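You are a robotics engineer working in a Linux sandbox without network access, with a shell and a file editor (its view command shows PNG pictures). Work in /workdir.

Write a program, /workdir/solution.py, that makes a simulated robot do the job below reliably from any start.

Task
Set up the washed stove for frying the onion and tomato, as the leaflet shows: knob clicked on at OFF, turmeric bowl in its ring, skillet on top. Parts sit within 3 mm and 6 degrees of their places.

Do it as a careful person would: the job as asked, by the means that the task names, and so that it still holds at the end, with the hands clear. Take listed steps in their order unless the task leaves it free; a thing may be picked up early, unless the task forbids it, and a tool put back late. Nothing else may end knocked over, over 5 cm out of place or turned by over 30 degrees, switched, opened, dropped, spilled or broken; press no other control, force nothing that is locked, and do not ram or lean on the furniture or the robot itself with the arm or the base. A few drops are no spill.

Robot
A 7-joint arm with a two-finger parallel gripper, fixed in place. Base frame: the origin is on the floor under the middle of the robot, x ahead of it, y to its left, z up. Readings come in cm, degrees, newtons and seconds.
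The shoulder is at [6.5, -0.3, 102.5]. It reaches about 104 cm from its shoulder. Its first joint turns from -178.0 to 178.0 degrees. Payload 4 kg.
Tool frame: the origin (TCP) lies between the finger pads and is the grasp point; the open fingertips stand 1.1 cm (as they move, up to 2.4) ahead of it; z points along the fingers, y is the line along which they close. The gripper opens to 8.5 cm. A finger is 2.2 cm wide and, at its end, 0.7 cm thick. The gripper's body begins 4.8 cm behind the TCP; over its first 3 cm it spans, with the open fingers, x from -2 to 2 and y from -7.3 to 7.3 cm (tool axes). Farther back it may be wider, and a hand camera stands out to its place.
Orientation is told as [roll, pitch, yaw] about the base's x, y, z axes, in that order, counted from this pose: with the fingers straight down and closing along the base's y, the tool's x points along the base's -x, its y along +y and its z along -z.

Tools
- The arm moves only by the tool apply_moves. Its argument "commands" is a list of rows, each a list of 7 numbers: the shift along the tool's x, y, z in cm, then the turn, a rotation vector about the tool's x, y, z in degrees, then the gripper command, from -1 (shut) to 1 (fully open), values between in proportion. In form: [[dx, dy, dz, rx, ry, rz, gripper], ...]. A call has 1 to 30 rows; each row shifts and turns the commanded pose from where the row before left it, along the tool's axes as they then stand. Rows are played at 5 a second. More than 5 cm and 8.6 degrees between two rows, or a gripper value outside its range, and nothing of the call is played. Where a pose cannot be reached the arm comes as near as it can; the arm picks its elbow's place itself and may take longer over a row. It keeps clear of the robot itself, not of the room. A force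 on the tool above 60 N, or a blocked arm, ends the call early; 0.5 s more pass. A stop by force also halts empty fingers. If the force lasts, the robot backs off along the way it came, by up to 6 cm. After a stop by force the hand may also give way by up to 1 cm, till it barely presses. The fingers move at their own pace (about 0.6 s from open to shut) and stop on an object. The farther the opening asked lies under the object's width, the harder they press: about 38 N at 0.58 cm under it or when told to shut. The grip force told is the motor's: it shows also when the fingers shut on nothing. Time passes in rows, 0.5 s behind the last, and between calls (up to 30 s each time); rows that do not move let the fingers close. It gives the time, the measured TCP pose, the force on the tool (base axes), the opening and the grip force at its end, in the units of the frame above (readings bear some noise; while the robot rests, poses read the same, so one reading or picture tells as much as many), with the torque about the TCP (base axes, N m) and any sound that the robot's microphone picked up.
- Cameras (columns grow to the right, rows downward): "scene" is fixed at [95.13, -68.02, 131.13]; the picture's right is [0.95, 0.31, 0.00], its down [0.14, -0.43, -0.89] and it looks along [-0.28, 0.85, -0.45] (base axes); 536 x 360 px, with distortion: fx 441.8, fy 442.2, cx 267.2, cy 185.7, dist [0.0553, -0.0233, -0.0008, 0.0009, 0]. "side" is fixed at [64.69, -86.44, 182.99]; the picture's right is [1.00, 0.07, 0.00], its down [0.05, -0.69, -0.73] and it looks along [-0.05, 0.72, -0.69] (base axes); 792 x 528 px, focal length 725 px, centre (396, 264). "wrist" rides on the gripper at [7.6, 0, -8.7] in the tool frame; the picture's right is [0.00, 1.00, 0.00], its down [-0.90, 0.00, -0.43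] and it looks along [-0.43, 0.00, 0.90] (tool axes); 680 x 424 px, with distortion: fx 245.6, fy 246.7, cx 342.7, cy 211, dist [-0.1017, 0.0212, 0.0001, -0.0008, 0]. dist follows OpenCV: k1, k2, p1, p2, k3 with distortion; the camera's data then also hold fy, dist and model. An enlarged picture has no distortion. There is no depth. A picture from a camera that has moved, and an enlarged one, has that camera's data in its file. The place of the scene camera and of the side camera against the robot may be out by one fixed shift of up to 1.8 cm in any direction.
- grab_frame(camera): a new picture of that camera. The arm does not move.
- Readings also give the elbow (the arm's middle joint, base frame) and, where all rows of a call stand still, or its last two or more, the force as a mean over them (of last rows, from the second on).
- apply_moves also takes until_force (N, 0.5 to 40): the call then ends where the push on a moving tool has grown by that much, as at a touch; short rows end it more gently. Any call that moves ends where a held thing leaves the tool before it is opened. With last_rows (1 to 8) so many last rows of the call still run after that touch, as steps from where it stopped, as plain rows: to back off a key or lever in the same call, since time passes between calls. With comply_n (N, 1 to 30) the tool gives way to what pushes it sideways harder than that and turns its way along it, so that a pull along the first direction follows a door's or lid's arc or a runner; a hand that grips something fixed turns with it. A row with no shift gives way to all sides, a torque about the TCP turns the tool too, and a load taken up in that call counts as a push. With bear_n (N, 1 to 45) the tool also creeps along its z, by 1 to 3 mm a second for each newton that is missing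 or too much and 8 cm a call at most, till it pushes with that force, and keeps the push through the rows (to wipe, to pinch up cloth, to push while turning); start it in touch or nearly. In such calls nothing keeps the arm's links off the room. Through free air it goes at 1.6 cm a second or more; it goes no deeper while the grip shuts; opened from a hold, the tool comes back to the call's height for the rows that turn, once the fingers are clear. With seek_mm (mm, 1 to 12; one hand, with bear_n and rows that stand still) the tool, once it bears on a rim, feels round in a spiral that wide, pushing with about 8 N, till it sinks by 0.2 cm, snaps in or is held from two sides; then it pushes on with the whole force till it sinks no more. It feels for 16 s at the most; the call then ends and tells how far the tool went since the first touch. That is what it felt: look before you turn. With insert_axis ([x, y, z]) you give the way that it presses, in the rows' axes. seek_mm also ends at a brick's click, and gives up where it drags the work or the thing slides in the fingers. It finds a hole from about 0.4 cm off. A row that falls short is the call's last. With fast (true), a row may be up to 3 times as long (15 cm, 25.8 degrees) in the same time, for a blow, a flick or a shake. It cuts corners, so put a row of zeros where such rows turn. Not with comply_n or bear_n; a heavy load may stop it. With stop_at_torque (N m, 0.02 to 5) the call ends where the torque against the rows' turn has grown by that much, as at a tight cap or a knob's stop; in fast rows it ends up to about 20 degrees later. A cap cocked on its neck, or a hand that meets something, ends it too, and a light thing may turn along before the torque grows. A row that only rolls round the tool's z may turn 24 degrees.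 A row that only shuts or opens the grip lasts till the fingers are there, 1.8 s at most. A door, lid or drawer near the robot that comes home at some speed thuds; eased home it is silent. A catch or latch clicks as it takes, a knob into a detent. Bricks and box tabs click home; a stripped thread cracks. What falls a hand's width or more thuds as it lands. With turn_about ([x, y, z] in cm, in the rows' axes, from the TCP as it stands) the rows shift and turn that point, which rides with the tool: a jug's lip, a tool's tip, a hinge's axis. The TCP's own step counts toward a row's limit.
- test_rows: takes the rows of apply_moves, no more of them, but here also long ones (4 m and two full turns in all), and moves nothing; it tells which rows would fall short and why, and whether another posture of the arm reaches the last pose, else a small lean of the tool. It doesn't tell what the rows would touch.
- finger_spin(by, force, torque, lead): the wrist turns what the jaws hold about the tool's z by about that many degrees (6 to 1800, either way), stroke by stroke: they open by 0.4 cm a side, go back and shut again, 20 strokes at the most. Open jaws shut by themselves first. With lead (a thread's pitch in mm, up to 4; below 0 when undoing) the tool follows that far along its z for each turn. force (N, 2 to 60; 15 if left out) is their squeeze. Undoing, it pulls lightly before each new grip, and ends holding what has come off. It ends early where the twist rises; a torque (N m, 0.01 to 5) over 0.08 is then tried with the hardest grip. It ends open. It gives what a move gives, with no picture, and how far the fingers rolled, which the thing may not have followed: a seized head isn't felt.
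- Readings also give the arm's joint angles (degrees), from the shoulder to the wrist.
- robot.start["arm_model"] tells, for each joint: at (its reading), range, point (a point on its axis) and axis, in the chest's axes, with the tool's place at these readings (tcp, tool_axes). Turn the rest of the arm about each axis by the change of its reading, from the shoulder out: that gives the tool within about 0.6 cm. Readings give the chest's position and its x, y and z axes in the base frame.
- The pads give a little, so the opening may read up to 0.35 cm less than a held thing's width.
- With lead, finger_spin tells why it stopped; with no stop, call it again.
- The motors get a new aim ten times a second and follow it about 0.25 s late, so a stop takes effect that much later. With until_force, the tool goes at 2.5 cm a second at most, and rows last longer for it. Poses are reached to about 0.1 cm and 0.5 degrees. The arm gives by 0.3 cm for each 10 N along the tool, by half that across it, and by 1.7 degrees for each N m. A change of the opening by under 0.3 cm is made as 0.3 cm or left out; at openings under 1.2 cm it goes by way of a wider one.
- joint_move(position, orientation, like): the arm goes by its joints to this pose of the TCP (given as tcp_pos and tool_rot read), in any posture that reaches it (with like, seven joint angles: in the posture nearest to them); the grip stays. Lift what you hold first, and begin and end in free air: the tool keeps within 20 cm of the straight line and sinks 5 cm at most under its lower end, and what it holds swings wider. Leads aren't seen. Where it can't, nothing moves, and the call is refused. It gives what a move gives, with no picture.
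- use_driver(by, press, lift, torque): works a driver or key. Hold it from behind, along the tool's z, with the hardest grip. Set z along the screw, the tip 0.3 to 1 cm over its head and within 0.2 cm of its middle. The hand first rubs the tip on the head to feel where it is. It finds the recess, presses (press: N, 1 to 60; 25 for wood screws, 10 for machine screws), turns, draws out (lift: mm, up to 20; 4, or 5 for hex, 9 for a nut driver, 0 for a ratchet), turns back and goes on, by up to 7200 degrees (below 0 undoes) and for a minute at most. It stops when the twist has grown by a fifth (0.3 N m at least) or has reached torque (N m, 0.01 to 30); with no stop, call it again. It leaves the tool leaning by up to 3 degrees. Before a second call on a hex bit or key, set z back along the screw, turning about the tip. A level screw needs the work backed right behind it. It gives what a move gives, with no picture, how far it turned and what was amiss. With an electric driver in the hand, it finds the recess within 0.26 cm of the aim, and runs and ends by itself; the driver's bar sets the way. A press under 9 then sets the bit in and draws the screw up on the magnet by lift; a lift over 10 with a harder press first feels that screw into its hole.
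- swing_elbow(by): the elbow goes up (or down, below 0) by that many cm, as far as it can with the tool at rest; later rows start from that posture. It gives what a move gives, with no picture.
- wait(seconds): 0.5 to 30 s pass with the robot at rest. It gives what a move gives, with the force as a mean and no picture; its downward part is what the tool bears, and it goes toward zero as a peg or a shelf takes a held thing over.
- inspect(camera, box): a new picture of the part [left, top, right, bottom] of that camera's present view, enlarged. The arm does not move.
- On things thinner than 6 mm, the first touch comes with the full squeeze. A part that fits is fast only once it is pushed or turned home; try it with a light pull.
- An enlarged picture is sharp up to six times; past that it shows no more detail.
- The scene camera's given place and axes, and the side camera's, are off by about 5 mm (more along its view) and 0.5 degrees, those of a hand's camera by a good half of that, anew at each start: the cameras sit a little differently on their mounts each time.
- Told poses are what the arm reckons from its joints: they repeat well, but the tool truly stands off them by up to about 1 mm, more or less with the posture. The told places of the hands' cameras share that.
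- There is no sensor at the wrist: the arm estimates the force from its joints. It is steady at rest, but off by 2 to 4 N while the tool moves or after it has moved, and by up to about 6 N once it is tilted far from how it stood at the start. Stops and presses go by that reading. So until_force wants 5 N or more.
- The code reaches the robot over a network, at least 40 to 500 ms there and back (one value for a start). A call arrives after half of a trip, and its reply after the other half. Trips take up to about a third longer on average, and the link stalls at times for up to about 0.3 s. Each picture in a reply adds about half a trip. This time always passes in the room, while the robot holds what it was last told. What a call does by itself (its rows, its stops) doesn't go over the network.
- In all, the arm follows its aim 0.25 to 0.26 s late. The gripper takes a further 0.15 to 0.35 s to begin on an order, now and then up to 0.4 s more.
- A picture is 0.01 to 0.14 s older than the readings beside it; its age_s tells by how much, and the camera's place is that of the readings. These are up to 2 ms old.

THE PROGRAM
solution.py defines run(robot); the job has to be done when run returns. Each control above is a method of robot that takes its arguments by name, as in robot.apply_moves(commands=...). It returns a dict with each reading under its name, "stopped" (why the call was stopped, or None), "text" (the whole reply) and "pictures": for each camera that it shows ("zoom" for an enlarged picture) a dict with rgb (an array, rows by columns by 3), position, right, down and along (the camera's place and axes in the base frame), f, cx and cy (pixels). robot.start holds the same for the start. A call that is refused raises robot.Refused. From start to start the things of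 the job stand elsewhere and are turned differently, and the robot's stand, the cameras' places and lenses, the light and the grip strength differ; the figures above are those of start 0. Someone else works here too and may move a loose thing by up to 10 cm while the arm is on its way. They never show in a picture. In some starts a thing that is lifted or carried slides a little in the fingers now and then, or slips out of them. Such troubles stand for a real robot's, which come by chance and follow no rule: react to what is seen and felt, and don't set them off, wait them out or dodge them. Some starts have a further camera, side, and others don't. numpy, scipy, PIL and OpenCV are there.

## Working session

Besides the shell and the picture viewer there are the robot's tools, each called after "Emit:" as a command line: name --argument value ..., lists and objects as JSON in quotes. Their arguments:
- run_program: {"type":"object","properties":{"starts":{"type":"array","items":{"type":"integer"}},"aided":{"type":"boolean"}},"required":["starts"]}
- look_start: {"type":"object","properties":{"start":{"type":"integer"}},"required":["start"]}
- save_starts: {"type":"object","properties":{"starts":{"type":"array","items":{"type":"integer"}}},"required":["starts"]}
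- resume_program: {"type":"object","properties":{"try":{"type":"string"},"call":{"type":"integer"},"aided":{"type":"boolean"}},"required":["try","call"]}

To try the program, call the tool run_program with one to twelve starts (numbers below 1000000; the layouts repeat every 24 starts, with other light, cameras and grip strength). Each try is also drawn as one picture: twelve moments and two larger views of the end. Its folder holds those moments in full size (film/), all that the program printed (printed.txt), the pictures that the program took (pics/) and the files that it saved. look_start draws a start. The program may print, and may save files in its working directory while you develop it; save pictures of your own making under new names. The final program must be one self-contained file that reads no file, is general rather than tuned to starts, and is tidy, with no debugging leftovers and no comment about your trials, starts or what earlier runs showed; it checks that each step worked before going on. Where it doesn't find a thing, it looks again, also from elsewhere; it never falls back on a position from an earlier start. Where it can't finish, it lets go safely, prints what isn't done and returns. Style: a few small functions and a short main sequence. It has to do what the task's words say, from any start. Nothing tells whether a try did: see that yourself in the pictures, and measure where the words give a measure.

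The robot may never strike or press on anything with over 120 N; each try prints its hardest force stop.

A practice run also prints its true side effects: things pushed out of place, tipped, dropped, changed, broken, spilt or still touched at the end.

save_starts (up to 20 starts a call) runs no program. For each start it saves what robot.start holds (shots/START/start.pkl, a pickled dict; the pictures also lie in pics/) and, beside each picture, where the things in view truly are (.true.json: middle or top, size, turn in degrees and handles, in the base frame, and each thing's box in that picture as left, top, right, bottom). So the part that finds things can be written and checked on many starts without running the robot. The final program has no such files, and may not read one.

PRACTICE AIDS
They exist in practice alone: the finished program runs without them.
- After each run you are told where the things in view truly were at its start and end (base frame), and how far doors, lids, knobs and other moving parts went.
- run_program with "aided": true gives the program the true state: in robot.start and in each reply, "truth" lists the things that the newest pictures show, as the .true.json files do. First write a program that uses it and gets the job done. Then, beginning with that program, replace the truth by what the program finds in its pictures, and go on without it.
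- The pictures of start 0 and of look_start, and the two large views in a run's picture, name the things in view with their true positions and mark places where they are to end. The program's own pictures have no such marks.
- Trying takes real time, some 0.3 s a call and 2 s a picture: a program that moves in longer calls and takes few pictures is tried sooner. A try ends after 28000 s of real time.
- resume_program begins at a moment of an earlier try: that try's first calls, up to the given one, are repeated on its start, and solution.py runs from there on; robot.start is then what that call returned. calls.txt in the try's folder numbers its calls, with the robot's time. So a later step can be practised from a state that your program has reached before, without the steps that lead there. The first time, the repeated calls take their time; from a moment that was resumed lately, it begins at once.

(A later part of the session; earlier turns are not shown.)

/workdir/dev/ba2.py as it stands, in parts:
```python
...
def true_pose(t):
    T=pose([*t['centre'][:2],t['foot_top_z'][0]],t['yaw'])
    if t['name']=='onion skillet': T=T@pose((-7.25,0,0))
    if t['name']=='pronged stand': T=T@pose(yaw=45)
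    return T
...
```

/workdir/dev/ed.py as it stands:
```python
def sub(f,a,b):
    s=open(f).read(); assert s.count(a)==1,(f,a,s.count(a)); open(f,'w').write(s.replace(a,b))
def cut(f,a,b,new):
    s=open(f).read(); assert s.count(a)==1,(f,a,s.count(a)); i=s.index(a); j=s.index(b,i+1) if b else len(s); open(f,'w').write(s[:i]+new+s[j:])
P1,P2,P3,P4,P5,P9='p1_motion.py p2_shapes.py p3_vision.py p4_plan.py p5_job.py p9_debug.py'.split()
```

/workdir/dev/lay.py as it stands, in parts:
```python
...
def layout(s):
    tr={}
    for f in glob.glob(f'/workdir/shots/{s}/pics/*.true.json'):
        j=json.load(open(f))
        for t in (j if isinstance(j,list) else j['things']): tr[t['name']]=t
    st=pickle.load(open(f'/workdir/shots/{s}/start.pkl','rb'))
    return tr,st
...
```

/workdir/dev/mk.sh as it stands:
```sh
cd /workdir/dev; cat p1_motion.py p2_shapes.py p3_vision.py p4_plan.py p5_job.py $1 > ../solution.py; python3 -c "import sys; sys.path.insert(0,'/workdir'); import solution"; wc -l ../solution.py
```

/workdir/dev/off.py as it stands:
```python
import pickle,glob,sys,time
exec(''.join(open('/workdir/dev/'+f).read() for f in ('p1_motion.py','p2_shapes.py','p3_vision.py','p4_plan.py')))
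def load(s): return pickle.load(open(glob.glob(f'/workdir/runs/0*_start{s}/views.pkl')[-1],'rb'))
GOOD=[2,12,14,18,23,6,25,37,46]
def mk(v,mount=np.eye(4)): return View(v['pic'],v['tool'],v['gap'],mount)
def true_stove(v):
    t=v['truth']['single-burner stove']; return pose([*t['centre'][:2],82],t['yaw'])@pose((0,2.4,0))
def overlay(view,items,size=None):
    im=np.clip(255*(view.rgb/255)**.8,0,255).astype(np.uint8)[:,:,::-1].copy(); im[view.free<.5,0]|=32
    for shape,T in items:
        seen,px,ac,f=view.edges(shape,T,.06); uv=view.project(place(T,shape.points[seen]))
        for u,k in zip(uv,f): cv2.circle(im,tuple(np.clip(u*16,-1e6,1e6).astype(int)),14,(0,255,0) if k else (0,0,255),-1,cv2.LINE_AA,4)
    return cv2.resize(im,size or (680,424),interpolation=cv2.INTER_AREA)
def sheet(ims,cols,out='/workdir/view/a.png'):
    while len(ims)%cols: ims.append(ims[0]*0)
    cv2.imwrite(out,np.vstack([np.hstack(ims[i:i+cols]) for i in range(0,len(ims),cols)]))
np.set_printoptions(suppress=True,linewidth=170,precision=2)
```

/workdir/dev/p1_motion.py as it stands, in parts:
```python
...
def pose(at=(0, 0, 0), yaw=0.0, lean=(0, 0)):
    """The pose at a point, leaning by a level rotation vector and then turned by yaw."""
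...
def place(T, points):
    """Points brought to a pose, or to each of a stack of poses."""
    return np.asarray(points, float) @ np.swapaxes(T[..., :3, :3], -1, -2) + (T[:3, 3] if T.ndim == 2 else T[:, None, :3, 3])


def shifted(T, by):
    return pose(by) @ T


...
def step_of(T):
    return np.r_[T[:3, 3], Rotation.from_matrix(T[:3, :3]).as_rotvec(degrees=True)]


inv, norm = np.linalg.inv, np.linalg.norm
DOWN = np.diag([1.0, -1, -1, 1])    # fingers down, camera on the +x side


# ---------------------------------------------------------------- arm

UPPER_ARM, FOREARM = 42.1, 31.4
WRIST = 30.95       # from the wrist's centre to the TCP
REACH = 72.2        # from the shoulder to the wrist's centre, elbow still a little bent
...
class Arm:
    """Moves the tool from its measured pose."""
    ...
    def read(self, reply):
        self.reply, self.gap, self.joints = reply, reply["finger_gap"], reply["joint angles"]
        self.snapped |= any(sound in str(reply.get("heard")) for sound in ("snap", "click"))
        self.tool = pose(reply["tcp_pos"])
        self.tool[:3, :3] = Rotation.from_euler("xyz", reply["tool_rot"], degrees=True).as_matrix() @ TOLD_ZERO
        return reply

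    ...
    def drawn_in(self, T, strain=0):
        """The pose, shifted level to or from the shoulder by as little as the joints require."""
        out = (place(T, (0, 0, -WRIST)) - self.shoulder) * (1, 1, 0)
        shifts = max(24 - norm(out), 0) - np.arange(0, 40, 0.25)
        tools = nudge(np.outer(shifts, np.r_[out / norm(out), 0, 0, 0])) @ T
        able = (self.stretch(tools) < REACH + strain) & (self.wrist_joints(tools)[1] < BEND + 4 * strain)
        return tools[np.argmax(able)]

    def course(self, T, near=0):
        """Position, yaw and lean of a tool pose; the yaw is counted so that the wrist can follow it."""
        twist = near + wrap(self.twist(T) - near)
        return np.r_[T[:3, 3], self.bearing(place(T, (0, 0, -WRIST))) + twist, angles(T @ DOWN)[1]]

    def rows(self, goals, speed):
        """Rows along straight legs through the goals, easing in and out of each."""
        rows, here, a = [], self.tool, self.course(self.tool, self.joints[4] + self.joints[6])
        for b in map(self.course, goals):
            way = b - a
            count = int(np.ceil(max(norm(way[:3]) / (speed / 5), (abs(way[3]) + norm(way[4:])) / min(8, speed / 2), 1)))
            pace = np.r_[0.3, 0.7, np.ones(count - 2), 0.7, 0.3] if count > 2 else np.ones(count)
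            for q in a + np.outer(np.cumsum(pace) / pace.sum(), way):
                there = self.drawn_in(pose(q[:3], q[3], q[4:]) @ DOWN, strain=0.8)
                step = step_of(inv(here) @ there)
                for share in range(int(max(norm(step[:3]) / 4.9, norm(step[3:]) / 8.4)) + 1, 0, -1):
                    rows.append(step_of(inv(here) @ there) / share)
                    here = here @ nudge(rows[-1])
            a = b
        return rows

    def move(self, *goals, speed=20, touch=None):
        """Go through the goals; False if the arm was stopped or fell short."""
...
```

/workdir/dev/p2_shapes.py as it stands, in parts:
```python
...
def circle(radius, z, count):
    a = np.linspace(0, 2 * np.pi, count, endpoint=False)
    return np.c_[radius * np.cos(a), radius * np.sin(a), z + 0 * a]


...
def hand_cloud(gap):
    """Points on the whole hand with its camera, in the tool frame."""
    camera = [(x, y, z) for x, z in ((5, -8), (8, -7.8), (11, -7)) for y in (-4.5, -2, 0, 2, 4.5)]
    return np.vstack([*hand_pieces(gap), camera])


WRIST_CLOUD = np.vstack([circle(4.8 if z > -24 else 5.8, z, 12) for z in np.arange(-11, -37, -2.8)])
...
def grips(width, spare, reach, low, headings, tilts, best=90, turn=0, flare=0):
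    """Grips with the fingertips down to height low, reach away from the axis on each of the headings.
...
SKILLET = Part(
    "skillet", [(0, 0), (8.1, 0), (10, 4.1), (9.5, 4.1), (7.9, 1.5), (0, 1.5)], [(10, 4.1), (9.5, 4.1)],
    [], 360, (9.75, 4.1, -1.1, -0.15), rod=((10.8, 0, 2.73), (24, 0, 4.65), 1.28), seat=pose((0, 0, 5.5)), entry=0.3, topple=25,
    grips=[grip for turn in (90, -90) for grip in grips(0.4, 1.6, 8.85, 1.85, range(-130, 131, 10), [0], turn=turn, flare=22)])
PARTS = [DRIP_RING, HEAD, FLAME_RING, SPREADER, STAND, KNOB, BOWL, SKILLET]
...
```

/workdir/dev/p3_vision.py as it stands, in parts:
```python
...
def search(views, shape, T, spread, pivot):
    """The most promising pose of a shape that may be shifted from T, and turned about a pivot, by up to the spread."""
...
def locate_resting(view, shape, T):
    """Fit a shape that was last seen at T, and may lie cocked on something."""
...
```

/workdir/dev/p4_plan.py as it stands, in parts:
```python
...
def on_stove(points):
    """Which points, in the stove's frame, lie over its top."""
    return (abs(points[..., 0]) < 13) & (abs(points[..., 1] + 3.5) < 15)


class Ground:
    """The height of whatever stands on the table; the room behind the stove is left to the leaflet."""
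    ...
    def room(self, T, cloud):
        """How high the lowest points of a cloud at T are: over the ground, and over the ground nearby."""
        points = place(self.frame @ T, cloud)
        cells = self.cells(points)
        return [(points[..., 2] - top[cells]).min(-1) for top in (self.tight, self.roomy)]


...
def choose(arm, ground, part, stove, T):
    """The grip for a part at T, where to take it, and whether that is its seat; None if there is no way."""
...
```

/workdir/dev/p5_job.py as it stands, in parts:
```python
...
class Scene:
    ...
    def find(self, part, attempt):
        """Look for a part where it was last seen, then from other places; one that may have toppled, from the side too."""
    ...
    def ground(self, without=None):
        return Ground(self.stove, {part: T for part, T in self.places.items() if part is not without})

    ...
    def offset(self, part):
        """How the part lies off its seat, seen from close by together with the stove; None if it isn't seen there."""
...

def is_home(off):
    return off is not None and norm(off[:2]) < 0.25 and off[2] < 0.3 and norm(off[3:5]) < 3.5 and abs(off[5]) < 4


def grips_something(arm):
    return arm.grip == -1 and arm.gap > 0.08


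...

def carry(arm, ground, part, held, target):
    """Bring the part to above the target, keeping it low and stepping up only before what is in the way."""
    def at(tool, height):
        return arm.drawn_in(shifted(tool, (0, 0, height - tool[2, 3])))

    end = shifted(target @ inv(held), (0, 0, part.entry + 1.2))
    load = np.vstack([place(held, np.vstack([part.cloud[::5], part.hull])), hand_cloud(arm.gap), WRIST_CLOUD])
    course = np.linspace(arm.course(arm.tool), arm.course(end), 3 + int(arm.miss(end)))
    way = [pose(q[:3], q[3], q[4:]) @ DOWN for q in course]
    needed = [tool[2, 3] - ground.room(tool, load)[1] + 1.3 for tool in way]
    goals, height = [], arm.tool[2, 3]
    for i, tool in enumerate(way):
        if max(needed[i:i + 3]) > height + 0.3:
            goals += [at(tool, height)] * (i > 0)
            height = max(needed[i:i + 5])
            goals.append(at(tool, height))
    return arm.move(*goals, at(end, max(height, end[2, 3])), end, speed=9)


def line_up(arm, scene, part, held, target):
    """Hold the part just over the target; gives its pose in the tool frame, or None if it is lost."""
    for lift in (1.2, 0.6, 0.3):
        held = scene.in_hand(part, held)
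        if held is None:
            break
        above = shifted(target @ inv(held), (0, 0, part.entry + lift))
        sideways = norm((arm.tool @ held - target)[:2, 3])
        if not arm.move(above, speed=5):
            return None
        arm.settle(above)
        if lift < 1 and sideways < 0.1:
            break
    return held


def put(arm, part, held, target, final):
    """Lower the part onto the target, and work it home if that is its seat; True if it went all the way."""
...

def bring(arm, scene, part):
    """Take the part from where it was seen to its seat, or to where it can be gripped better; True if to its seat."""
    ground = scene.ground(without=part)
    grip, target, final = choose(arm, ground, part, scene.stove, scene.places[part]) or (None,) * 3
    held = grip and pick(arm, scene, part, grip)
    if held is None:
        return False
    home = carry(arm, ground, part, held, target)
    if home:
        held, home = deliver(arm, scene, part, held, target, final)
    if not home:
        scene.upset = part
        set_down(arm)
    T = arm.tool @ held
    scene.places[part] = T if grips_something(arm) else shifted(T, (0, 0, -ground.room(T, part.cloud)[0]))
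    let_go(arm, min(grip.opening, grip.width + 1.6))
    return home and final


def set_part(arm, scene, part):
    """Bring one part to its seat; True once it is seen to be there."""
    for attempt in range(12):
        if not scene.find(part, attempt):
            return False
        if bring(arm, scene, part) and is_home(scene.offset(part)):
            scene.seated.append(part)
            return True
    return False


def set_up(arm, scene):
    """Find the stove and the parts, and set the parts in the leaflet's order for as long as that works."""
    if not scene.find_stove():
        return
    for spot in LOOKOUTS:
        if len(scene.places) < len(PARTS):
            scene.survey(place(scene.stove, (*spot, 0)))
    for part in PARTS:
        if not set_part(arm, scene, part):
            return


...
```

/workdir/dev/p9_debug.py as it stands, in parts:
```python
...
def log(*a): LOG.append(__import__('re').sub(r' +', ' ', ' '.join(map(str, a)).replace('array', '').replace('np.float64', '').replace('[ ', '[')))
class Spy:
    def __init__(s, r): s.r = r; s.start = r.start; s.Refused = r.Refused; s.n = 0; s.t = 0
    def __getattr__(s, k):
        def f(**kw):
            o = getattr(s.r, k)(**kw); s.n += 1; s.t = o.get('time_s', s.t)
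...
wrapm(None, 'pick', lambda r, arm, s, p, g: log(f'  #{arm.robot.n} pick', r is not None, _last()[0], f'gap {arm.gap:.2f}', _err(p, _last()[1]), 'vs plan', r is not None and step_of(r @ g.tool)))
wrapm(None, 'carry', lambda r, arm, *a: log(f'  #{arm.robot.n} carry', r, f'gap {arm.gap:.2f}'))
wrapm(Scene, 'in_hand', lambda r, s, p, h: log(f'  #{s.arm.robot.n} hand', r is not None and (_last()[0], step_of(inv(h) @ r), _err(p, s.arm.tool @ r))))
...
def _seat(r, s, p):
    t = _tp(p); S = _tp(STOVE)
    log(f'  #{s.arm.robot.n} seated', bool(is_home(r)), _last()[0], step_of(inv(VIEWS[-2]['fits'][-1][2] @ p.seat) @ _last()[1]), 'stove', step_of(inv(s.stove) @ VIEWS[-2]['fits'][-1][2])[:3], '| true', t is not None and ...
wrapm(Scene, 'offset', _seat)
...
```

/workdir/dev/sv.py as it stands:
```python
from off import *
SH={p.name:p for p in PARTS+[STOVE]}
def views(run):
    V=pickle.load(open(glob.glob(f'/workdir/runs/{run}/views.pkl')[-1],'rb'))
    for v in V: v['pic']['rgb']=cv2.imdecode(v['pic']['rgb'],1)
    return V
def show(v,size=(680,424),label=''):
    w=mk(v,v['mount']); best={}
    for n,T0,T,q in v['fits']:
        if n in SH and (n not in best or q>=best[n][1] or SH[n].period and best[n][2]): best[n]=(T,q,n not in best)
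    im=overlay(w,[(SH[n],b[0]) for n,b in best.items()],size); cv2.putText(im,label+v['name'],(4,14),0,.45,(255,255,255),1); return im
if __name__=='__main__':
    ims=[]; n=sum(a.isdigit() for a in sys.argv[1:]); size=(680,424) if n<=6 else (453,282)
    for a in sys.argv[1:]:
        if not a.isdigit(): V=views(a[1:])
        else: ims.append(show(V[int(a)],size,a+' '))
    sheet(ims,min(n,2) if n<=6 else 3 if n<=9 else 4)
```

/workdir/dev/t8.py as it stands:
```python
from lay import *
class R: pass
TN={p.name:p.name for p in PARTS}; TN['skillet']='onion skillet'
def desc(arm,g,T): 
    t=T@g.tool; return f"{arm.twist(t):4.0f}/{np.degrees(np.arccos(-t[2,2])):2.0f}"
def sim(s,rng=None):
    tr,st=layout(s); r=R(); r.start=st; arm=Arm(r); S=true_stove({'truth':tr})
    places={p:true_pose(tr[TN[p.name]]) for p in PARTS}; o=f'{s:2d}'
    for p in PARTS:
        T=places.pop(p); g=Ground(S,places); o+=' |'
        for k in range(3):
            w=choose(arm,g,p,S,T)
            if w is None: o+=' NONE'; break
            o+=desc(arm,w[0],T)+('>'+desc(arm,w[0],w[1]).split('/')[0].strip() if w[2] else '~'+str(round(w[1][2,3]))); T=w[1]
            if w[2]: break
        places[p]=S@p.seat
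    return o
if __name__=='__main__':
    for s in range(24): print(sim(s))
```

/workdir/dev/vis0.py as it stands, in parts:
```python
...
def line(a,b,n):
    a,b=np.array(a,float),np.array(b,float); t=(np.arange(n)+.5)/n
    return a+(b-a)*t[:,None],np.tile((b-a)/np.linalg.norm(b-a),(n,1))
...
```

```bash
cd /workdir/dev; cat > ex.py <<'E'
import sys,re,glob
for d in sorted(glob.glob(f'/workdir/runs/{sys.argv[1]}*')):
    for l in open(d+'/log.txt'):
        if l.startswith('EXP'): print(re.sub(r'(?<![\d])(-?)0\.',r'\1.',l[4:].rstrip()) if not (l.startswith('EXP open') or l.startswith('EXP away')) else re.sub(r'(?<![\d])(-?)0\.',r'\1.',re.sub(r'tool \[.*?\]','',l[4:].rstrip()).split(' M ')[0]))
        elif 'Traceback' in l or 'Error' in l: print(l)
E
python3 ex.py 025
```

```text
drop -.3 grip at -160 gap .49
over [.01 -.05 .89 -.02 -.16 .04] tool [.03 -.01 .87 -.05 -.19 -.01] F [1.1 1.6 -3.8] M [-.23 -.45 -.22]
down [-.06 -.06 .16 -.04 1.09 .19] tool [-. -.02 .11 -.07 .71 -.1 ] F [-.1 1.5 -1.8] M [-.21 -.55 -.15]
open [-.04 -.06 .08 -.34 .13 .05]  F [1.1 1.7 1.5]
away [-.07 -.05 .07 -.38 .16 .32]  F [.9 .3 -.9]
seen [-.1 -.08 .09 .17 .73 -.08]
drop -.6 grip at 170 gap .32
over [.05 -.01 .9 .13 -.22 .35] tool [.04 -. .87 .12 -.25 .34] F [-.5 -1.2 -4.6] M [.04 -.45 -.14]
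down [.02 -.01 .08 -.33 .16 -.16] tool [.02 -.02 .06 -.28 .05 -.16] F [.3 -1.3 -2.5] M [-.07 -.41 -.12]
open [-.04 -.05 .08 -.38 .14 -.28]  F [-. -.6 -1. ]
away [-.02 -.07 .09 -.39 .13 -.17]  F [.9 -.8 -.4]
seen [-.19 -.08 .1 -.24 1.13 -.33]
drop .0 grip at 170 gap .32
over [.02 .05 .95 .09 -.01 .39] tool [.03 .03 .95 .12 .04 .39] F [-. -.4 -3.8] M [.16 -.6 -.16]
down [-.07 -. .1 -.14 .23 -.18] tool [-.06 -.03 .07 -.08 .14 -.21] F [.9 .2 -1.8] M [.07 -.39 -.08]
open [-.07 -.04 .08 -.39 .16 -.3 ]  F [2. -.2 3.1]
away [-.04 -.08 .09 -.4 .1 -.22]  F [-1.2 -.5 1. ]
seen [-.19 -.06 .1 -.24 .93 -.33]
drop -.3 grip at -50 gap .4
over [-.12 .07 .88 -.12 .24 .73] tool [-.03 .02 .95 .1 .09 -.01] F [-1.8 -1. -4.3] M [.26 -.46 -.1 ]
down [.01 -.03 .09 .11 .45 .06] tool [. .01 .06 .1 .19 -.01] F [-1.3 -2.8 -.8] M [.54 -.34 -.1 ]
open [.05 -.06 .09 -.17 -.03 .23]  F [-.5 -2.1 1. ]
away [.05 .04 .05 .3 -.13 .05]  F [-2.1 -3.1 .3]
seen [.1 -.05 .09 .97 -.75 .52]
drop -.6 grip at 170 gap .32
over [.01 -. .92 -.16 .09 -.04] tool [.04 -.02 .88 -.16 .1 -.05] F [1.9 -.1 -4.1] M [.2 -.12 -.06]
down [-.05 -.07 .14 .05 .35 .23] tool [-.07 -.07 .12 .04 .2 .15] F [1. 1. -1.9] M [.18 -.24 .03]
open [-.2 -.09 .1 -.37 .15 .17]  F [.7 1. .5]
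away [-.16 -.12 .11 -.42 .12 .27]  F [.3 -.8 -1.5]
seen [-.28 -.12 .1 -.25 .93 .19]
drop .0 grip at -70 gap .43
over [.02 .02 .62 .06 -.14 -.21] tool [-.05 .01 .62 .03 -.08 -.27] F [-3.1 2.3 -6.8] M [-.18 -.65 -.09]
down [. .02 .03 .04 -.15 .2 ] tool [-.02 .04 .02 .04 -.18 .23] F [-.9 .3 -7.5] M [-.03 -.31 -.17]
open [.01 .05 .02 .43 -.11 .18]  F [-1.6 .6 -2.2]
away [.05 .05 .02 .24 -.11 .89]  F [.8 2. -2.9]
seen [.08 . .1 .95 -.3 1.11]
drop -.3 grip at -70 gap .35
over [-.16 -.36 .45 -3.89 .6 2.02] tool [-.04 -.03 .59 .02 .01 .21] F [1.7 -1. -3.1] M [.2 -.34 -.15]
down [-.06 -.17 .13 .37 1.01 .12] tool [.01 -.26 .15 .71 .32 .32] F [3.2 -1.4 4.5] M [.57 .08 -.32]
open [.07 -.23 .05 -.02 -.3 .5 ]  F [2.1 -3. .6]
away [.11 -.28 .09 -.24 -.26 .88]  F [2.3 -.4 .4]
seen [.18 -.4 .08 1.05 -.4 -5.04]
drop -.6 grip at -160 gap .43
over [.02 -.08 .96 -.25 .02 .27] tool [-.05 -.05 .93 -.29 .1 .17] F [1.4 .8 -6.7] M [.01 -.05 .05]
down [.09 -.09 .11 .09 .35 .43] tool [.07 -.06 .1 -.09 .21 .17] F [.7 2.6 -4.1] M [-.39 -.08 .15]
open [.07 -.09 .11 .14 .31 .37]  F [1.1 2.5 -1.2]
away [.05 -.07 .11 .09 .36 .65]  F [1.4 2.4 -1.6]
seen [-.12 -.12 .17 .34 .97 .49]
drop .0 grip at -160 gap .43
over [-.01 -.02 .54 -.02 -.17 -.11] tool [-.03 -.01 .53 .02 -.15 -.19] F [.8 -.4 -7.4] M [.04 -.08 -.12]
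down [-.02 -.01 .15 .08 .56 .4 ] tool [.01 -. .14 .1 .35 .32] F [. .7 -6.2] M [-.06 -.05 -.13]
open [-.01 -.01 .14 .19 .33 .49]  F [-.1 .7 -2.9]
away [-.04 .02 .11 .08 .36 .73]  F [.3 .9 -2.8]
seen [-.14 -.03 .05 .25 .87 .69]
drop -.3 grip at -50 gap .35
over [-. .02 .89 -.08 .09 .52] tool [.01 .04 .89 -.04 .06 -.25] F [1.1 .6 -7.2] M [-.11 -.18 .08]
down [-.03 -. .23 .09 .88 .06] tool [-.01 .06 .16 .13 .57 -.23] F [3. .7 -.6] M [.03 .06 .07]
open [.04 -. .13 -.57 -.14 -.1 ]  F [2.7 1.5 -2.9]
away [.06 .01 .06 -.21 -.21 -.19]  F [1.3 2.3 -1.9]
seen [.13 -.09 .12 .97 -.79 .11]
drop -.6 grip at -60 gap .39
over [-.08 .04 .41 .52 -.07 -.11] tool [-.01 -.01 .54 -. -.19 .19] F [2. 1.4 -6.1] M [-.16 -.16 .06]
down [. -.03 .17 -.5 .31 -.08] tool [-.01 .05 .08 .4 .11 -.31] F [2.6 2.2 -3.8] M [-.4 .12 .11]
open [.04 -.05 .13 -.65 -.19 -.1 ]  F [1.4 2.4 -1.6]
away [.09 -. .07 -.13 -.28 -.03]  F [.7 1.1 -1.7]
seen [.13 -.15 .08 .89 -.56 -.26]
drop .0 grip at -120 gap .27
over [.07 -.05 .5 .05 -.47 .25] tool [.04 -.05 .51 -.08 -.36 .15] F [3.1 2.2 -5.2] M [-.4 .29 .18]
down [.2 .16 .17 .71 -.3 -.35] tool [.03 .11 -.03 . .04 -.24] F [2.7 2.1 -4.4] M [-.39 .34 .21]
open [.02 .12 .12 .13 .35 -.23]  F [1.4 1.4 .3]
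away [-. .15 .11 .07 .37 -.87]  F [1.1 1.3 -2.4]
seen [-.1 .11 .04 1.17 .68 -1.11]
```

```bash
cd /workdir/dev; for d in ../runs/020_start*; do grep seated $d/log.txt | tail -1 | cut -c1-90; done; cat > h4.py <<'E'
from sv import *
V=views('025_start27'); ims=[]
idx=[i for i,v in enumerate(V) if any(f[0]=='skillet' for f in v['fits'])]
for i in idx[:9]:
    v=V[i]; f=[f for f in v['fits'] if f[0]=='skillet'][-1]; print(i,v['name'],round(f[3],2),step_of(inv(f[1])@f[2]))
k=[i for i in idx if V[i]['name'].startswith('in_hand')][0]
sheet([show(V[i],label=str(i)) for i in (k-1,k,k+1,k+2)],2)
E
python3 h4.py
```

```text
 #299 seated True v93 q=0.93/1 [-0.01 0.01 0.09 0.08 -2.17 -0.66] stove [-0.02 -0.01 -0.04
 #298 seated True v89 q=0.94/1 [-0.07 -0.05 0.22 0.07 -2.03 -0.43] stove [-0.02 -0.05 -0.0
 #276 seated True v86 q=0.93/1 [-0.06 -0.02 0.19 0. -1.81 -0.23] stove [0.02 -0.01 -0.08] 
 #277 seated True v88 q=0.94/1 [0.15 0.01 0.19 -0.07 -2.01 -1.69] stove [-0.07 0.01 -0.12]
 #345 seated True v106 q=0.94/1 [0.09 -0.03 0.12 0.02 -1.8 -0.56] stove [-0.02 0.01 -0.03]
 #363 seated True v107 q=0.95/1 [-0.06 -0.09 0.21 -0.12 -1.39 -0.34] stove [-0.04 -0.01 -0
 #289 seated True v90 q=0.93/1 [0.1 -0.14 0.16 0.22 -1.65 -0.39] stove [-0.02 0.01 -0.12] 
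 #278 seated True v84 q=0.95/1 [-0.05 -0.08 0.25 0.08 -2.03 -0.55] stove [-0.01 -0.01 -0.1
7 survey: 0.95 [  0.     0.     0.     0.    -0.   -49.85]
8 survey: 0.84 [-0.    0.01  0.    0.    0.   -0.  ]
26 survey:skillet 0.98 [ -0.     0.     0.     0.    -0.   -49.62]
27 survey:skillet 0.84 [ 0.   -0.    0.    0.    0.    0.11]
30 pick:skillet 0.87 [ 0.13  0.12  0.09 -0.35  0.15  0.21]
31 in_hand:skillet 0.71 [ 0.27  0.24 -0.05  0.08  0.59 -0.1 ]
32 in_hand:skillet 0.71 [ 0.02 -0.07  0.03 -0.04 -0.06  0.02]
33 in_hand:skillet 0.72 [ 0.02  0.02 -0.    0.05  0.01  0.03]
34  0.77 [-0.32  0.01 -0.17 -0.77  3.88  1.81]
```

View /workdir/view/a.png

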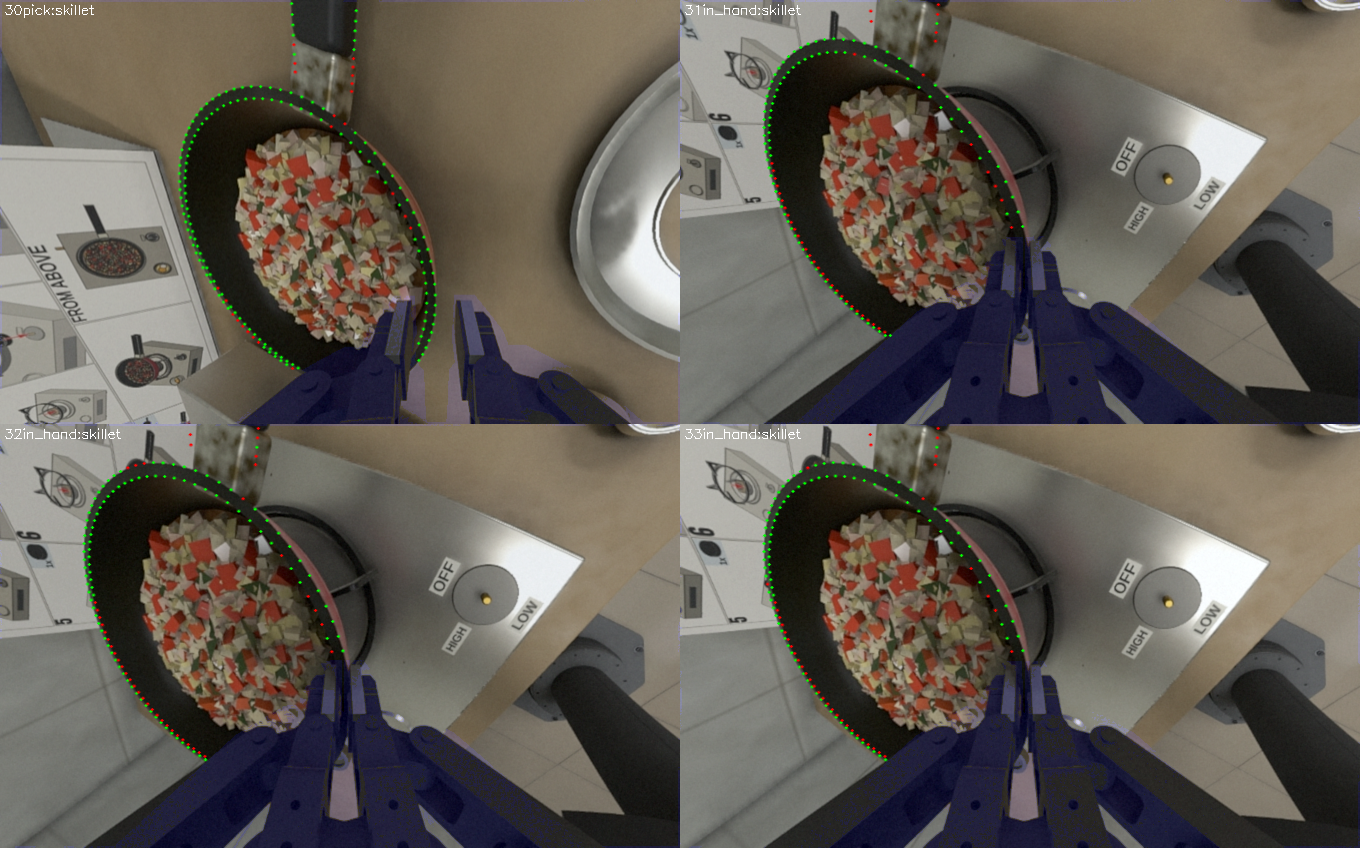

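```bash
cd /workdir/dev; cat > st.py <<'E'
import sys,glob,re,numpy as np
np.set_printoptions(suppress=True,linewidth=170,precision=2)
D={}
for a in sys.argv[1:]:
  for d in glob.glob(f'/workdir/runs/{a}*'):
    cur=None;put=None
    for l in open(d+'/log.txt'):
        if re.match(r'[A-Z]{3}',l) and 't=' in l: cur=l.split(' t=')[0]
        elif ' put ' in l: put=[float(x) for x in re.search(r'\[(.*?)\]',l)[1].split()]
        elif ' seated ' in l:
            e=[float(x) for x in re.search(r'\[(.*?)\]',l)[1].split()]; s=[float(x) for x in re.search(r'stove \[(.*?)\]',l)[1].split()]
            m=re.search(r'true \(\(\[(.*?)\]',l); t=[float(x) for x in m[1].split(',')] if m else [np.nan]*3
            if np.hypot(*e[:2])<.5: D.setdefault(cur,[]).append(e+t[:2]+s[:2]+put[:2])
for k,r in D.items():
    r=np.array(r); m,s=np.nanmean(r,0),np.nanstd(r,0); print(f'{k[-8:]:8}',len(r),'est',m[:6],'sd',s[:6],'true',m[6:8],s[6:8],'stove',m[8:10],s[8:10],'put',m[10:],'sd(e-t)',np.nanstd(r[:,:2]-r[:,6:8],0))
E
python3 st.py 020 024; cat > h5.py <<'E'
from sv import *
o={}
for d in sorted(glob.glob('/workdir/runs/024_*'))[:8]:
    V=pickle.load(open(d+'/views.pkl','rb'))
    for v in [v for v in V if v['name']=='offset:skillet'][:1]:
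        v['pic']['rgb']=cv2.imdecode(v['pic']['rgb'],1); w=mk(v,v['mount']); T0=v['fits'][0][1]
        for r in (1.28,1.3,1.32):
            P=replace(SKILLET,rod=(*SKILLET.rod[:2],r)); o.setdefault(r,[]).append(step_of(inv(T0)@locate_resting(w,P,T0)))
for r in o: print(r,np.mean(o[r],0),np.std(o[r],0))
E
python3 h5.py
```

```text
RIP RING 21 est [ 0.02 -0.    0.1  -0.11  0.11  0.  ] sd [0.07 0.05 0.06 0.2  0.33 0.  ] true [ 0.05 -0.  ] [0.08 0.06] stove [-0.04 -0.02] [0.09 0.02] put [-0.01 -0.  ] sd(e-t) [0.04 0.03]
NER HEAD 20 est [ 0.   -0.    0.05  0.2   0.04  0.  ] sd [0.04 0.04 0.02 0.09 0.06 0.  ] true [ 0.01 -0.01] [0.05 0.05] stove [-0.03 -0.01] [0.08 0.02] put [-0.01  0.02] sd(e-t) [0.04 0.04]
AME RING 20 est [ 0.02 -0.02  0.05  0.21  0.04  0.  ] sd [0.08 0.05 0.02 0.06 0.05 0.  ] true [0.03 0.01] [0.08 0.07] stove [-0.03 -0.01] [0.08 0.02] put [0.   0.01] sd(e-t) [0.03 0.04]
SPREADER 19 est [ 0.04 -0.01  0.05 -0.06  0.02  0.  ] sd [0.08 0.06 0.04 0.03 0.02 0.  ] true [0.06 0.04] [0.09 0.07] stove [-0.02 -0.01] [0.07 0.02] put [0.   0.01] sd(e-t) [0.05 0.05]
ED STAND 20 est [-0.    0.02  0.11  0.19  0.04 -0.27] sd [0.08 0.07 0.03 0.15 0.16 0.64] true [ 0.03 -0.01] [0.11 0.08] stove [-0.04 -0.02] [0.09 0.03] put [-0.03  0.02] sd(e-t) [0.05 0.04]
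GAS KNOB 19 est [ 0.06 -0.09  0.05 -0.02 -0.01 -0.23] sd [0.01 0.04 0.04 0.1  0.08 0.66] true [-0.02 -0.01] [0.06 0.06] stove [-0.01  0.07] [0.03 0.04] put [0.04 0.05] sd(e-t) [0.06 0.08]
RIC BOWL 19 est [-0.05 -0.    0.06 -0.04  0.01  0.  ] sd [0.05 0.1  0.06 0.1  0.06 0.  ] true [-0.04  0.06] [0.07 0.13] stove [0.05 0.  ] [0.03 0.06] put [0.02 0.  ] sd(e-t) [0.04 0.06]
SKILLET  23 est [ 0.04  0.01  0.17  0.02 -1.31 -0.36] sd [0.11 0.11 0.05 0.06 0.45 0.75] true [0.   0.04] [0.11 0.12] stove [-0.06 -0.01] [0.07 0.03] put [-0.    0.02] sd(e-t) [0.06 0.05]
1.28 [ 0.02  0.    0.18  0.01 -1.04 -0.3 ] [0.07 0.15 0.04 0.04 0.17 1.04]
1.3 [ 0.02  0.    0.18  0.01 -0.83 -0.34] [0.07 0.15 0.04 0.03 0.21 1.04]
1.32 [-0.    0.    0.18  0.05  0.13 -0.34] [0.07 0.15 0.04 0.01 0.29 1.04]
```

```bash
cd /workdir/dev; cat > e30.py <<'E'
from ed import *
sub(P2,'(24, 0, 4.65), 1.28)','(24, 0, 4.65), 1.32)')
sub(P2,'''    grips=[grip for turn in (90, -90) for grip in grips(0.4, 1.6, 8.85, 1.85, range(-130, 131, 10), [0], turn=turn, flare=22)])''',
'''    grips=[replace(grip, cost=(heading / 50) ** 2)      # best across from the handle, which then stays in sight
           for heading in range(-130, 131, 10) for turn in (90, -90)
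           for grip in grips(0.4, 1.6, 8.85, 1.85, [heading], [0], turn=turn, flare=22)])''')
cut(P5,'def carry(','def line_up(','''def carry(arm, ground, part, held, target):
    """Bring the part to above the target, by the way on which it would fall least far."""
    end = shifted(target @ inv(held), (0, 0, part.entry + 1.2))
    a, b = arm.course(arm.tool), arm.course(end)
    aside = np.r_[b[1] - a[1], a[0] - b[0], 0, 0, 0, 0]
    corners = [a + share * (b - a) + by * aside for share in (0.3, 0.6) for by in (0, 0.15, -0.15, 0.3, -0.3, 0.45, -0.45)]
    ways = [stairs(arm, ground, part, held, (a, corner, b)) for corner in corners[1:]
            if corner is corners[7] or -14 < place(ground.frame, corner[:3])[1] < 10]
    return arm.move(*min(ways, key=lambda way: way[1])[0], end, speed=9)


''')
cut(P5,'def is_home(','def grips_something','''def is_home(off, part, strict):
    """Whether a part that lies so much off its seat may stay there."""
    shift, turn = (0.2, 2.5) if strict and not part.push else (0.27, 4.5)
    return norm(off[:2]) < shift and off[2] < 0.3 and norm(off[3:5]) < 3.5 and abs(off[5]) < turn


''')
sub(P5,'''def bring(arm, scene, part):
    """Take the part from where it was seen to its seat, or to where it can be gripped better; True if to its seat."""''',
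'''def bring(arm, scene, part, lead):
    """Take the part to its seat, aiming off by lead, or to where it can be gripped better; True if to its seat."""''')
sub(P5,'''    home = carry(arm, ground, part, held, target)
''','''    target = shifted(target, final * scene.stove[:3, :2] @ lead)
    home = carry(arm, ground, part, held, target)
''')
cut(P5,'def set_part(','def set_up(','''def set_part(arm, scene, part):
    """Bring one part to its seat, allowing for how earlier goes missed; True once it is seen to be there."""
    lead, misses = np.zeros(2), 0
    for attempt in range(14):
        if not scene.find(part, attempt):
            return False
        off = scene.offset(part) if bring(arm, scene, part, lead) else None
        if off is None:
            continue
        if is_home(off, part, strict=misses < 2):
            scene.seated.append(part)
            return True
        misses += 1
        if off[2] < 0.3 and not part.push:
            lead = np.clip(lead - 0.6 * off[:2], -0.2, 0.2)
    return False


''')
s=open(P4).read()+'''

def stairs(arm, ground, part, held, corners):
    """Goals that take a held part past some corners, low down and stepping up only before what is in the way.

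    Also gives a measure of how far, and for how long, the part could fall on that way.
    """
    load = np.vstack([place(held, np.vstack([part.cloud[::5], part.hull])), hand_cloud(arm.gap), WRIST_CLOUD])
    goals, height, risk = [], arm.tool[2, 3], 0
    for a, b in zip(corners, corners[1:]):
        count = 2 + int(max(norm((b - a)[:2]), norm((b - a)[3:]) / 5))
        way = [pose((*q[:2], 0), q[3], q[4:]) @ DOWN for q in np.linspace(a, b, count)]
        needed = [1.3 - ground.room(shifted(tool, (0, 0, 0)), load)[1] for tool in way]
        for i, tool in enumerate(way):
            if max(needed[i:i + 3]) > height + 0.3:
                goals += [shifted(tool, (0, 0, height))] * (i > 0)
                height = max(needed[i:i + 5])
                goals.append(shifted(tool, (0, 0, height)))
            foot = (ground.frame @ shifted(tool, (0, 0, height)) @ held)[:3, 3]
            risk += (foot[2] + 8 * (not on_stove(foot))) ** 2 + 2
        goals.append(shifted(way[-1], (0, 0, height)))
    goals[-1][2, 3] = max(height, corners[-1][2])
    return [arm.drawn_in(goal) for goal in goals], risk
'''.replace('shifted(tool, (0, 0, 0))','tool'); open(P4,'w').write(s)
sub(P9,"bool(is_home(r))","r is not None and bool(is_home(r, p, True))")
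sub(P9,"""log(f'  #{arm.robot.n} carry', r, f'gap {arm.gap:.2f}'))""","""log(f'  #{arm.robot.n} carry', r, f'gap {arm.gap:.2f}', '' if r else (a[0].frame @ arm.tool @ a[2])[:3, 3]))""")
E
python3 e30.py; python3 - <<'E'
from ed import *
cut(P5,'def carry(','def line_up(','''def carry(arm, ground, part, held, target):
    """Bring the part to above the target, by the way on which it would fall least far."""
    end = shifted(target @ inv(held), (0, 0, part.entry + 1.2))
    a, b = arm.course(arm.tool), arm.course(end)
    aside = np.r_[b[1] - a[1], a[0] - b[0], 0, 0, 0, 0]
    corners = [a + share * (b - a) + by * aside for share in (0.3, 0.6) for by in (0.15, -0.15, 0.3, -0.3, 0.45, -0.45)]
    ways = [(a, b)] + [(a, corner, b) for corner in corners if -14 < place(ground.frame, corner[:3])[1] < 10]
    goals, _ = min((stairs(arm, ground, part, held, way) for way in ways), key=lambda found: found[1])
    return arm.move(*goals, end, speed=9)


''')
E
sh mk.sh p9_debug.py; cat > t25.py <<'E'
from t8 import *
exec(open('p5_job.py').read())
import matplotlib; matplotlib.use('Agg')
E
cat > t25.py <<'E'
from t8 import *
exec(open('p5_job.py').read())
ims=[]
for s in (2,6,14,16,18,22):
    tr,st=layout(s); r=R(); r.start=st; arm=Arm(r); S=true_stove({'truth':tr})
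    places={p:true_pose(tr[TN[p.name]]) for p in PARTS}; g0=Ground(S,places)
    im=cv2.cvtColor(np.clip(255-(g0.tight+8)*12,0,255).astype(np.uint8),cv2.COLOR_GRAY2BGR)[::-1]; im=cv2.resize(im,None,fx=1.25,fy=1.25); o=f'{s}'
    px=lambda q:(int((q[0]+80)*6.25),int((80-q[1])*6.25))
    for p in PARTS:
        T=places.pop(p); g=Ground(S,places)
        for k in range(3):
            w=choose(arm,g,p,S,T); arm.tool=T@w[0].tool; arm.gap=w[0].width; held=inv(w[0].tool); G=[]
            arm.move=lambda *goals,**k:G.extend(goals); t0=time.time(); carry(arm,g,p,held,w[1])
            Q=[(inv(S)@x@held)[:3,3] for x in [arm.tool]+G]
            for a,b in zip(Q,Q[1:]): cv2.line(im,px(a),px(b),(0,160,0) if b[2]<-5 else (0,160,255) if b[2]<0 else (0,0,255),2); cv2.circle(im,px(b),3,(255,0,0),-1)
            o+=f' {len(G)}g/{time.time()-t0:.1f}s'; T=w[1]
            if w[2]: break
        places[p]=S@p.seat
    print(o,'skillet heading',np.degrees(np.arctan2(w[0].tool[1,3],w[0].tool[0,3])).round()); ims.append(im[360:660,130:830])
sheet(ims,2)
E
python3 t25.py; python3 t8.py 2>/dev/null | awk -F'|' '{printf "%s;", $NF}'
```

```text
1346 ../solution.py
2 9g/0.1s 7g/0.0s 12g/0.1s 11g/0.1s 7g/0.1s 7g/0.1s 5g/0.0s 9g/0.1s 11g/0.1s skillet heading -160.0
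6 13g/0.1s 12g/0.1s 11g/0.1s 12g/0.1s 9g/0.1s 8g/0.1s 6g/0.0s 7g/0.1s 7g/0.1s skillet heading -120.0
14 9g/0.1s 10g/0.1s 12g/0.1s 14g/0.1s 3g/0.0s 7g/0.0s 7g/0.0s 11g/0.1s skillet heading -160.0
16 13g/0.1s 5g/0.1s 14g/0.1s 12g/0.1s 4g/0.1s 10g/0.1s 7g/0.1s 7g/0.1s skillet heading -140.0
18 13g/0.1s 9g/0.1s 12g/0.1s 8g/0.1s 7g/0.1s 8g/0.1s 9g/0.1s 5g/0.0s 11g/0.1s skillet heading -160.0
22 13g/0.1s 10g/0.1s 12g/0.1s 12g/0.1s 8g/0.1s 7g/0.1s 5g/0.0s 11g/0.1s 9g/0.1s skillet heading -140.0
  76/22>39;  76/22>31;  29/22>5;  80/22>61;  99/22>71;  31/22>10;  92/22>59;  66/22>35;  51/22>26; -58/22>-81;  69/22>45;  71/22>40; 116/22>-15;  61/22>32;  46/22>22; -45/22>-74;  72/22>40;  26/22>-0;  44/22>14;  74/22>54;  33/22>-0;  49/22>14;  71/22>30;  71/22>38;
```

View /workdir/view/a.png

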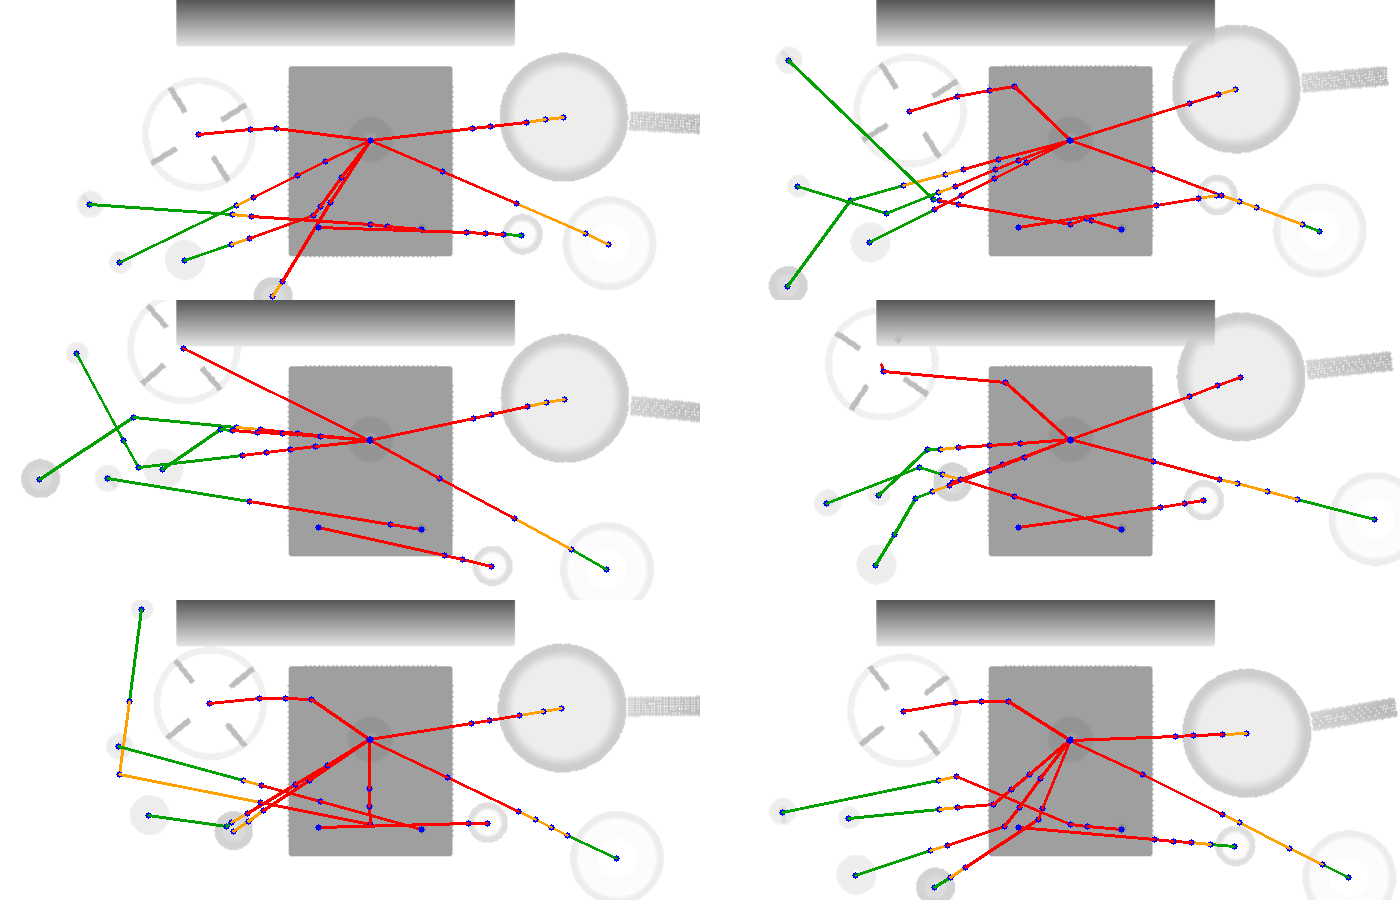

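```bash
cd /workdir/dev; cat > e31.py <<'E'
from ed import *
sub(P1,'''DOWN = np.diag([1.0, -1, -1, 1])    # fingers down, camera on the +x side
''','''DOWN = np.diag([1.0, -1, -1, 1])    # fingers down, camera on the +x side


def tool_on(course):
    """The tool's pose for a position, yaw and lean."""
    return pose(course[:3], course[3], course[4:]) @ DOWN
''')
sub(P1,'self.drawn_in(pose(q[:3], q[3], q[4:]) @ DOWN, strain=0.8)','self.drawn_in(tool_on(q), strain=0.8)')
sub(P4,'''        way = [pose((*q[:2], 0), q[3], q[4:]) @ DOWN for q in np.linspace(a, b, count)]
''','''        way = [tool_on(course * (1, 1, 0, 1, 1, 1)) for course in np.linspace(a, b, count)]
''')
sub(P5,'''    ways = [(a, b)] + [(a, corner, b) for corner in corners if -14 < place(ground.frame, corner[:3])[1] < 10]
''','''    ways = [(a, b)] + [(a, corner, b) for corner in corners if -14 < place(ground.frame, corner[:3])[1] < 4
                       and np.allclose(arm.drawn_in(tool_on(corner)), tool_on(corner))]
''')
E
python3 e31.py; sh mk.sh p9_debug.py; python3 t25.py | cut -c1-100
```

```text
1352 ../solution.py
2 9g/0.0s 7g/0.0s 12g/0.1s 11g/0.0s 7g/0.1s 7g/0.0s 5g/0.0s 9g/0.1s 11g/0.1s skillet heading -160.0
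6 13g/0.0s 12g/0.0s 11g/0.1s 12g/0.0s 9g/0.1s 8g/0.0s 6g/0.0s 7g/0.0s 7g/0.1s skillet heading -120.0
14 9g/0.0s 10g/0.0s 12g/0.1s 14g/0.1s 3g/0.0s 7g/0.0s 7g/0.0s 11g/0.1s skillet heading -160.0
16 13g/0.0s 5g/0.1s 14g/0.1s 12g/0.1s 3g/0.0s 10g/0.0s 7g/0.0s 7g/0.1s skillet heading -140.0
18 13g/0.0s 9g/0.1s 12g/0.1s 8g/0.0s 7g/0.1s 8g/0.1s 9g/0.0s 5g/0.0s 11g/0.1s skillet heading -160.0
22 13g/0.0s 10g/0.1s 12g/0.1s 12g/0.0s 8g/0.1s 7g/0.0s 5g/0.0s 11g/0.0s 9g/0.1s skillet heading -140
```

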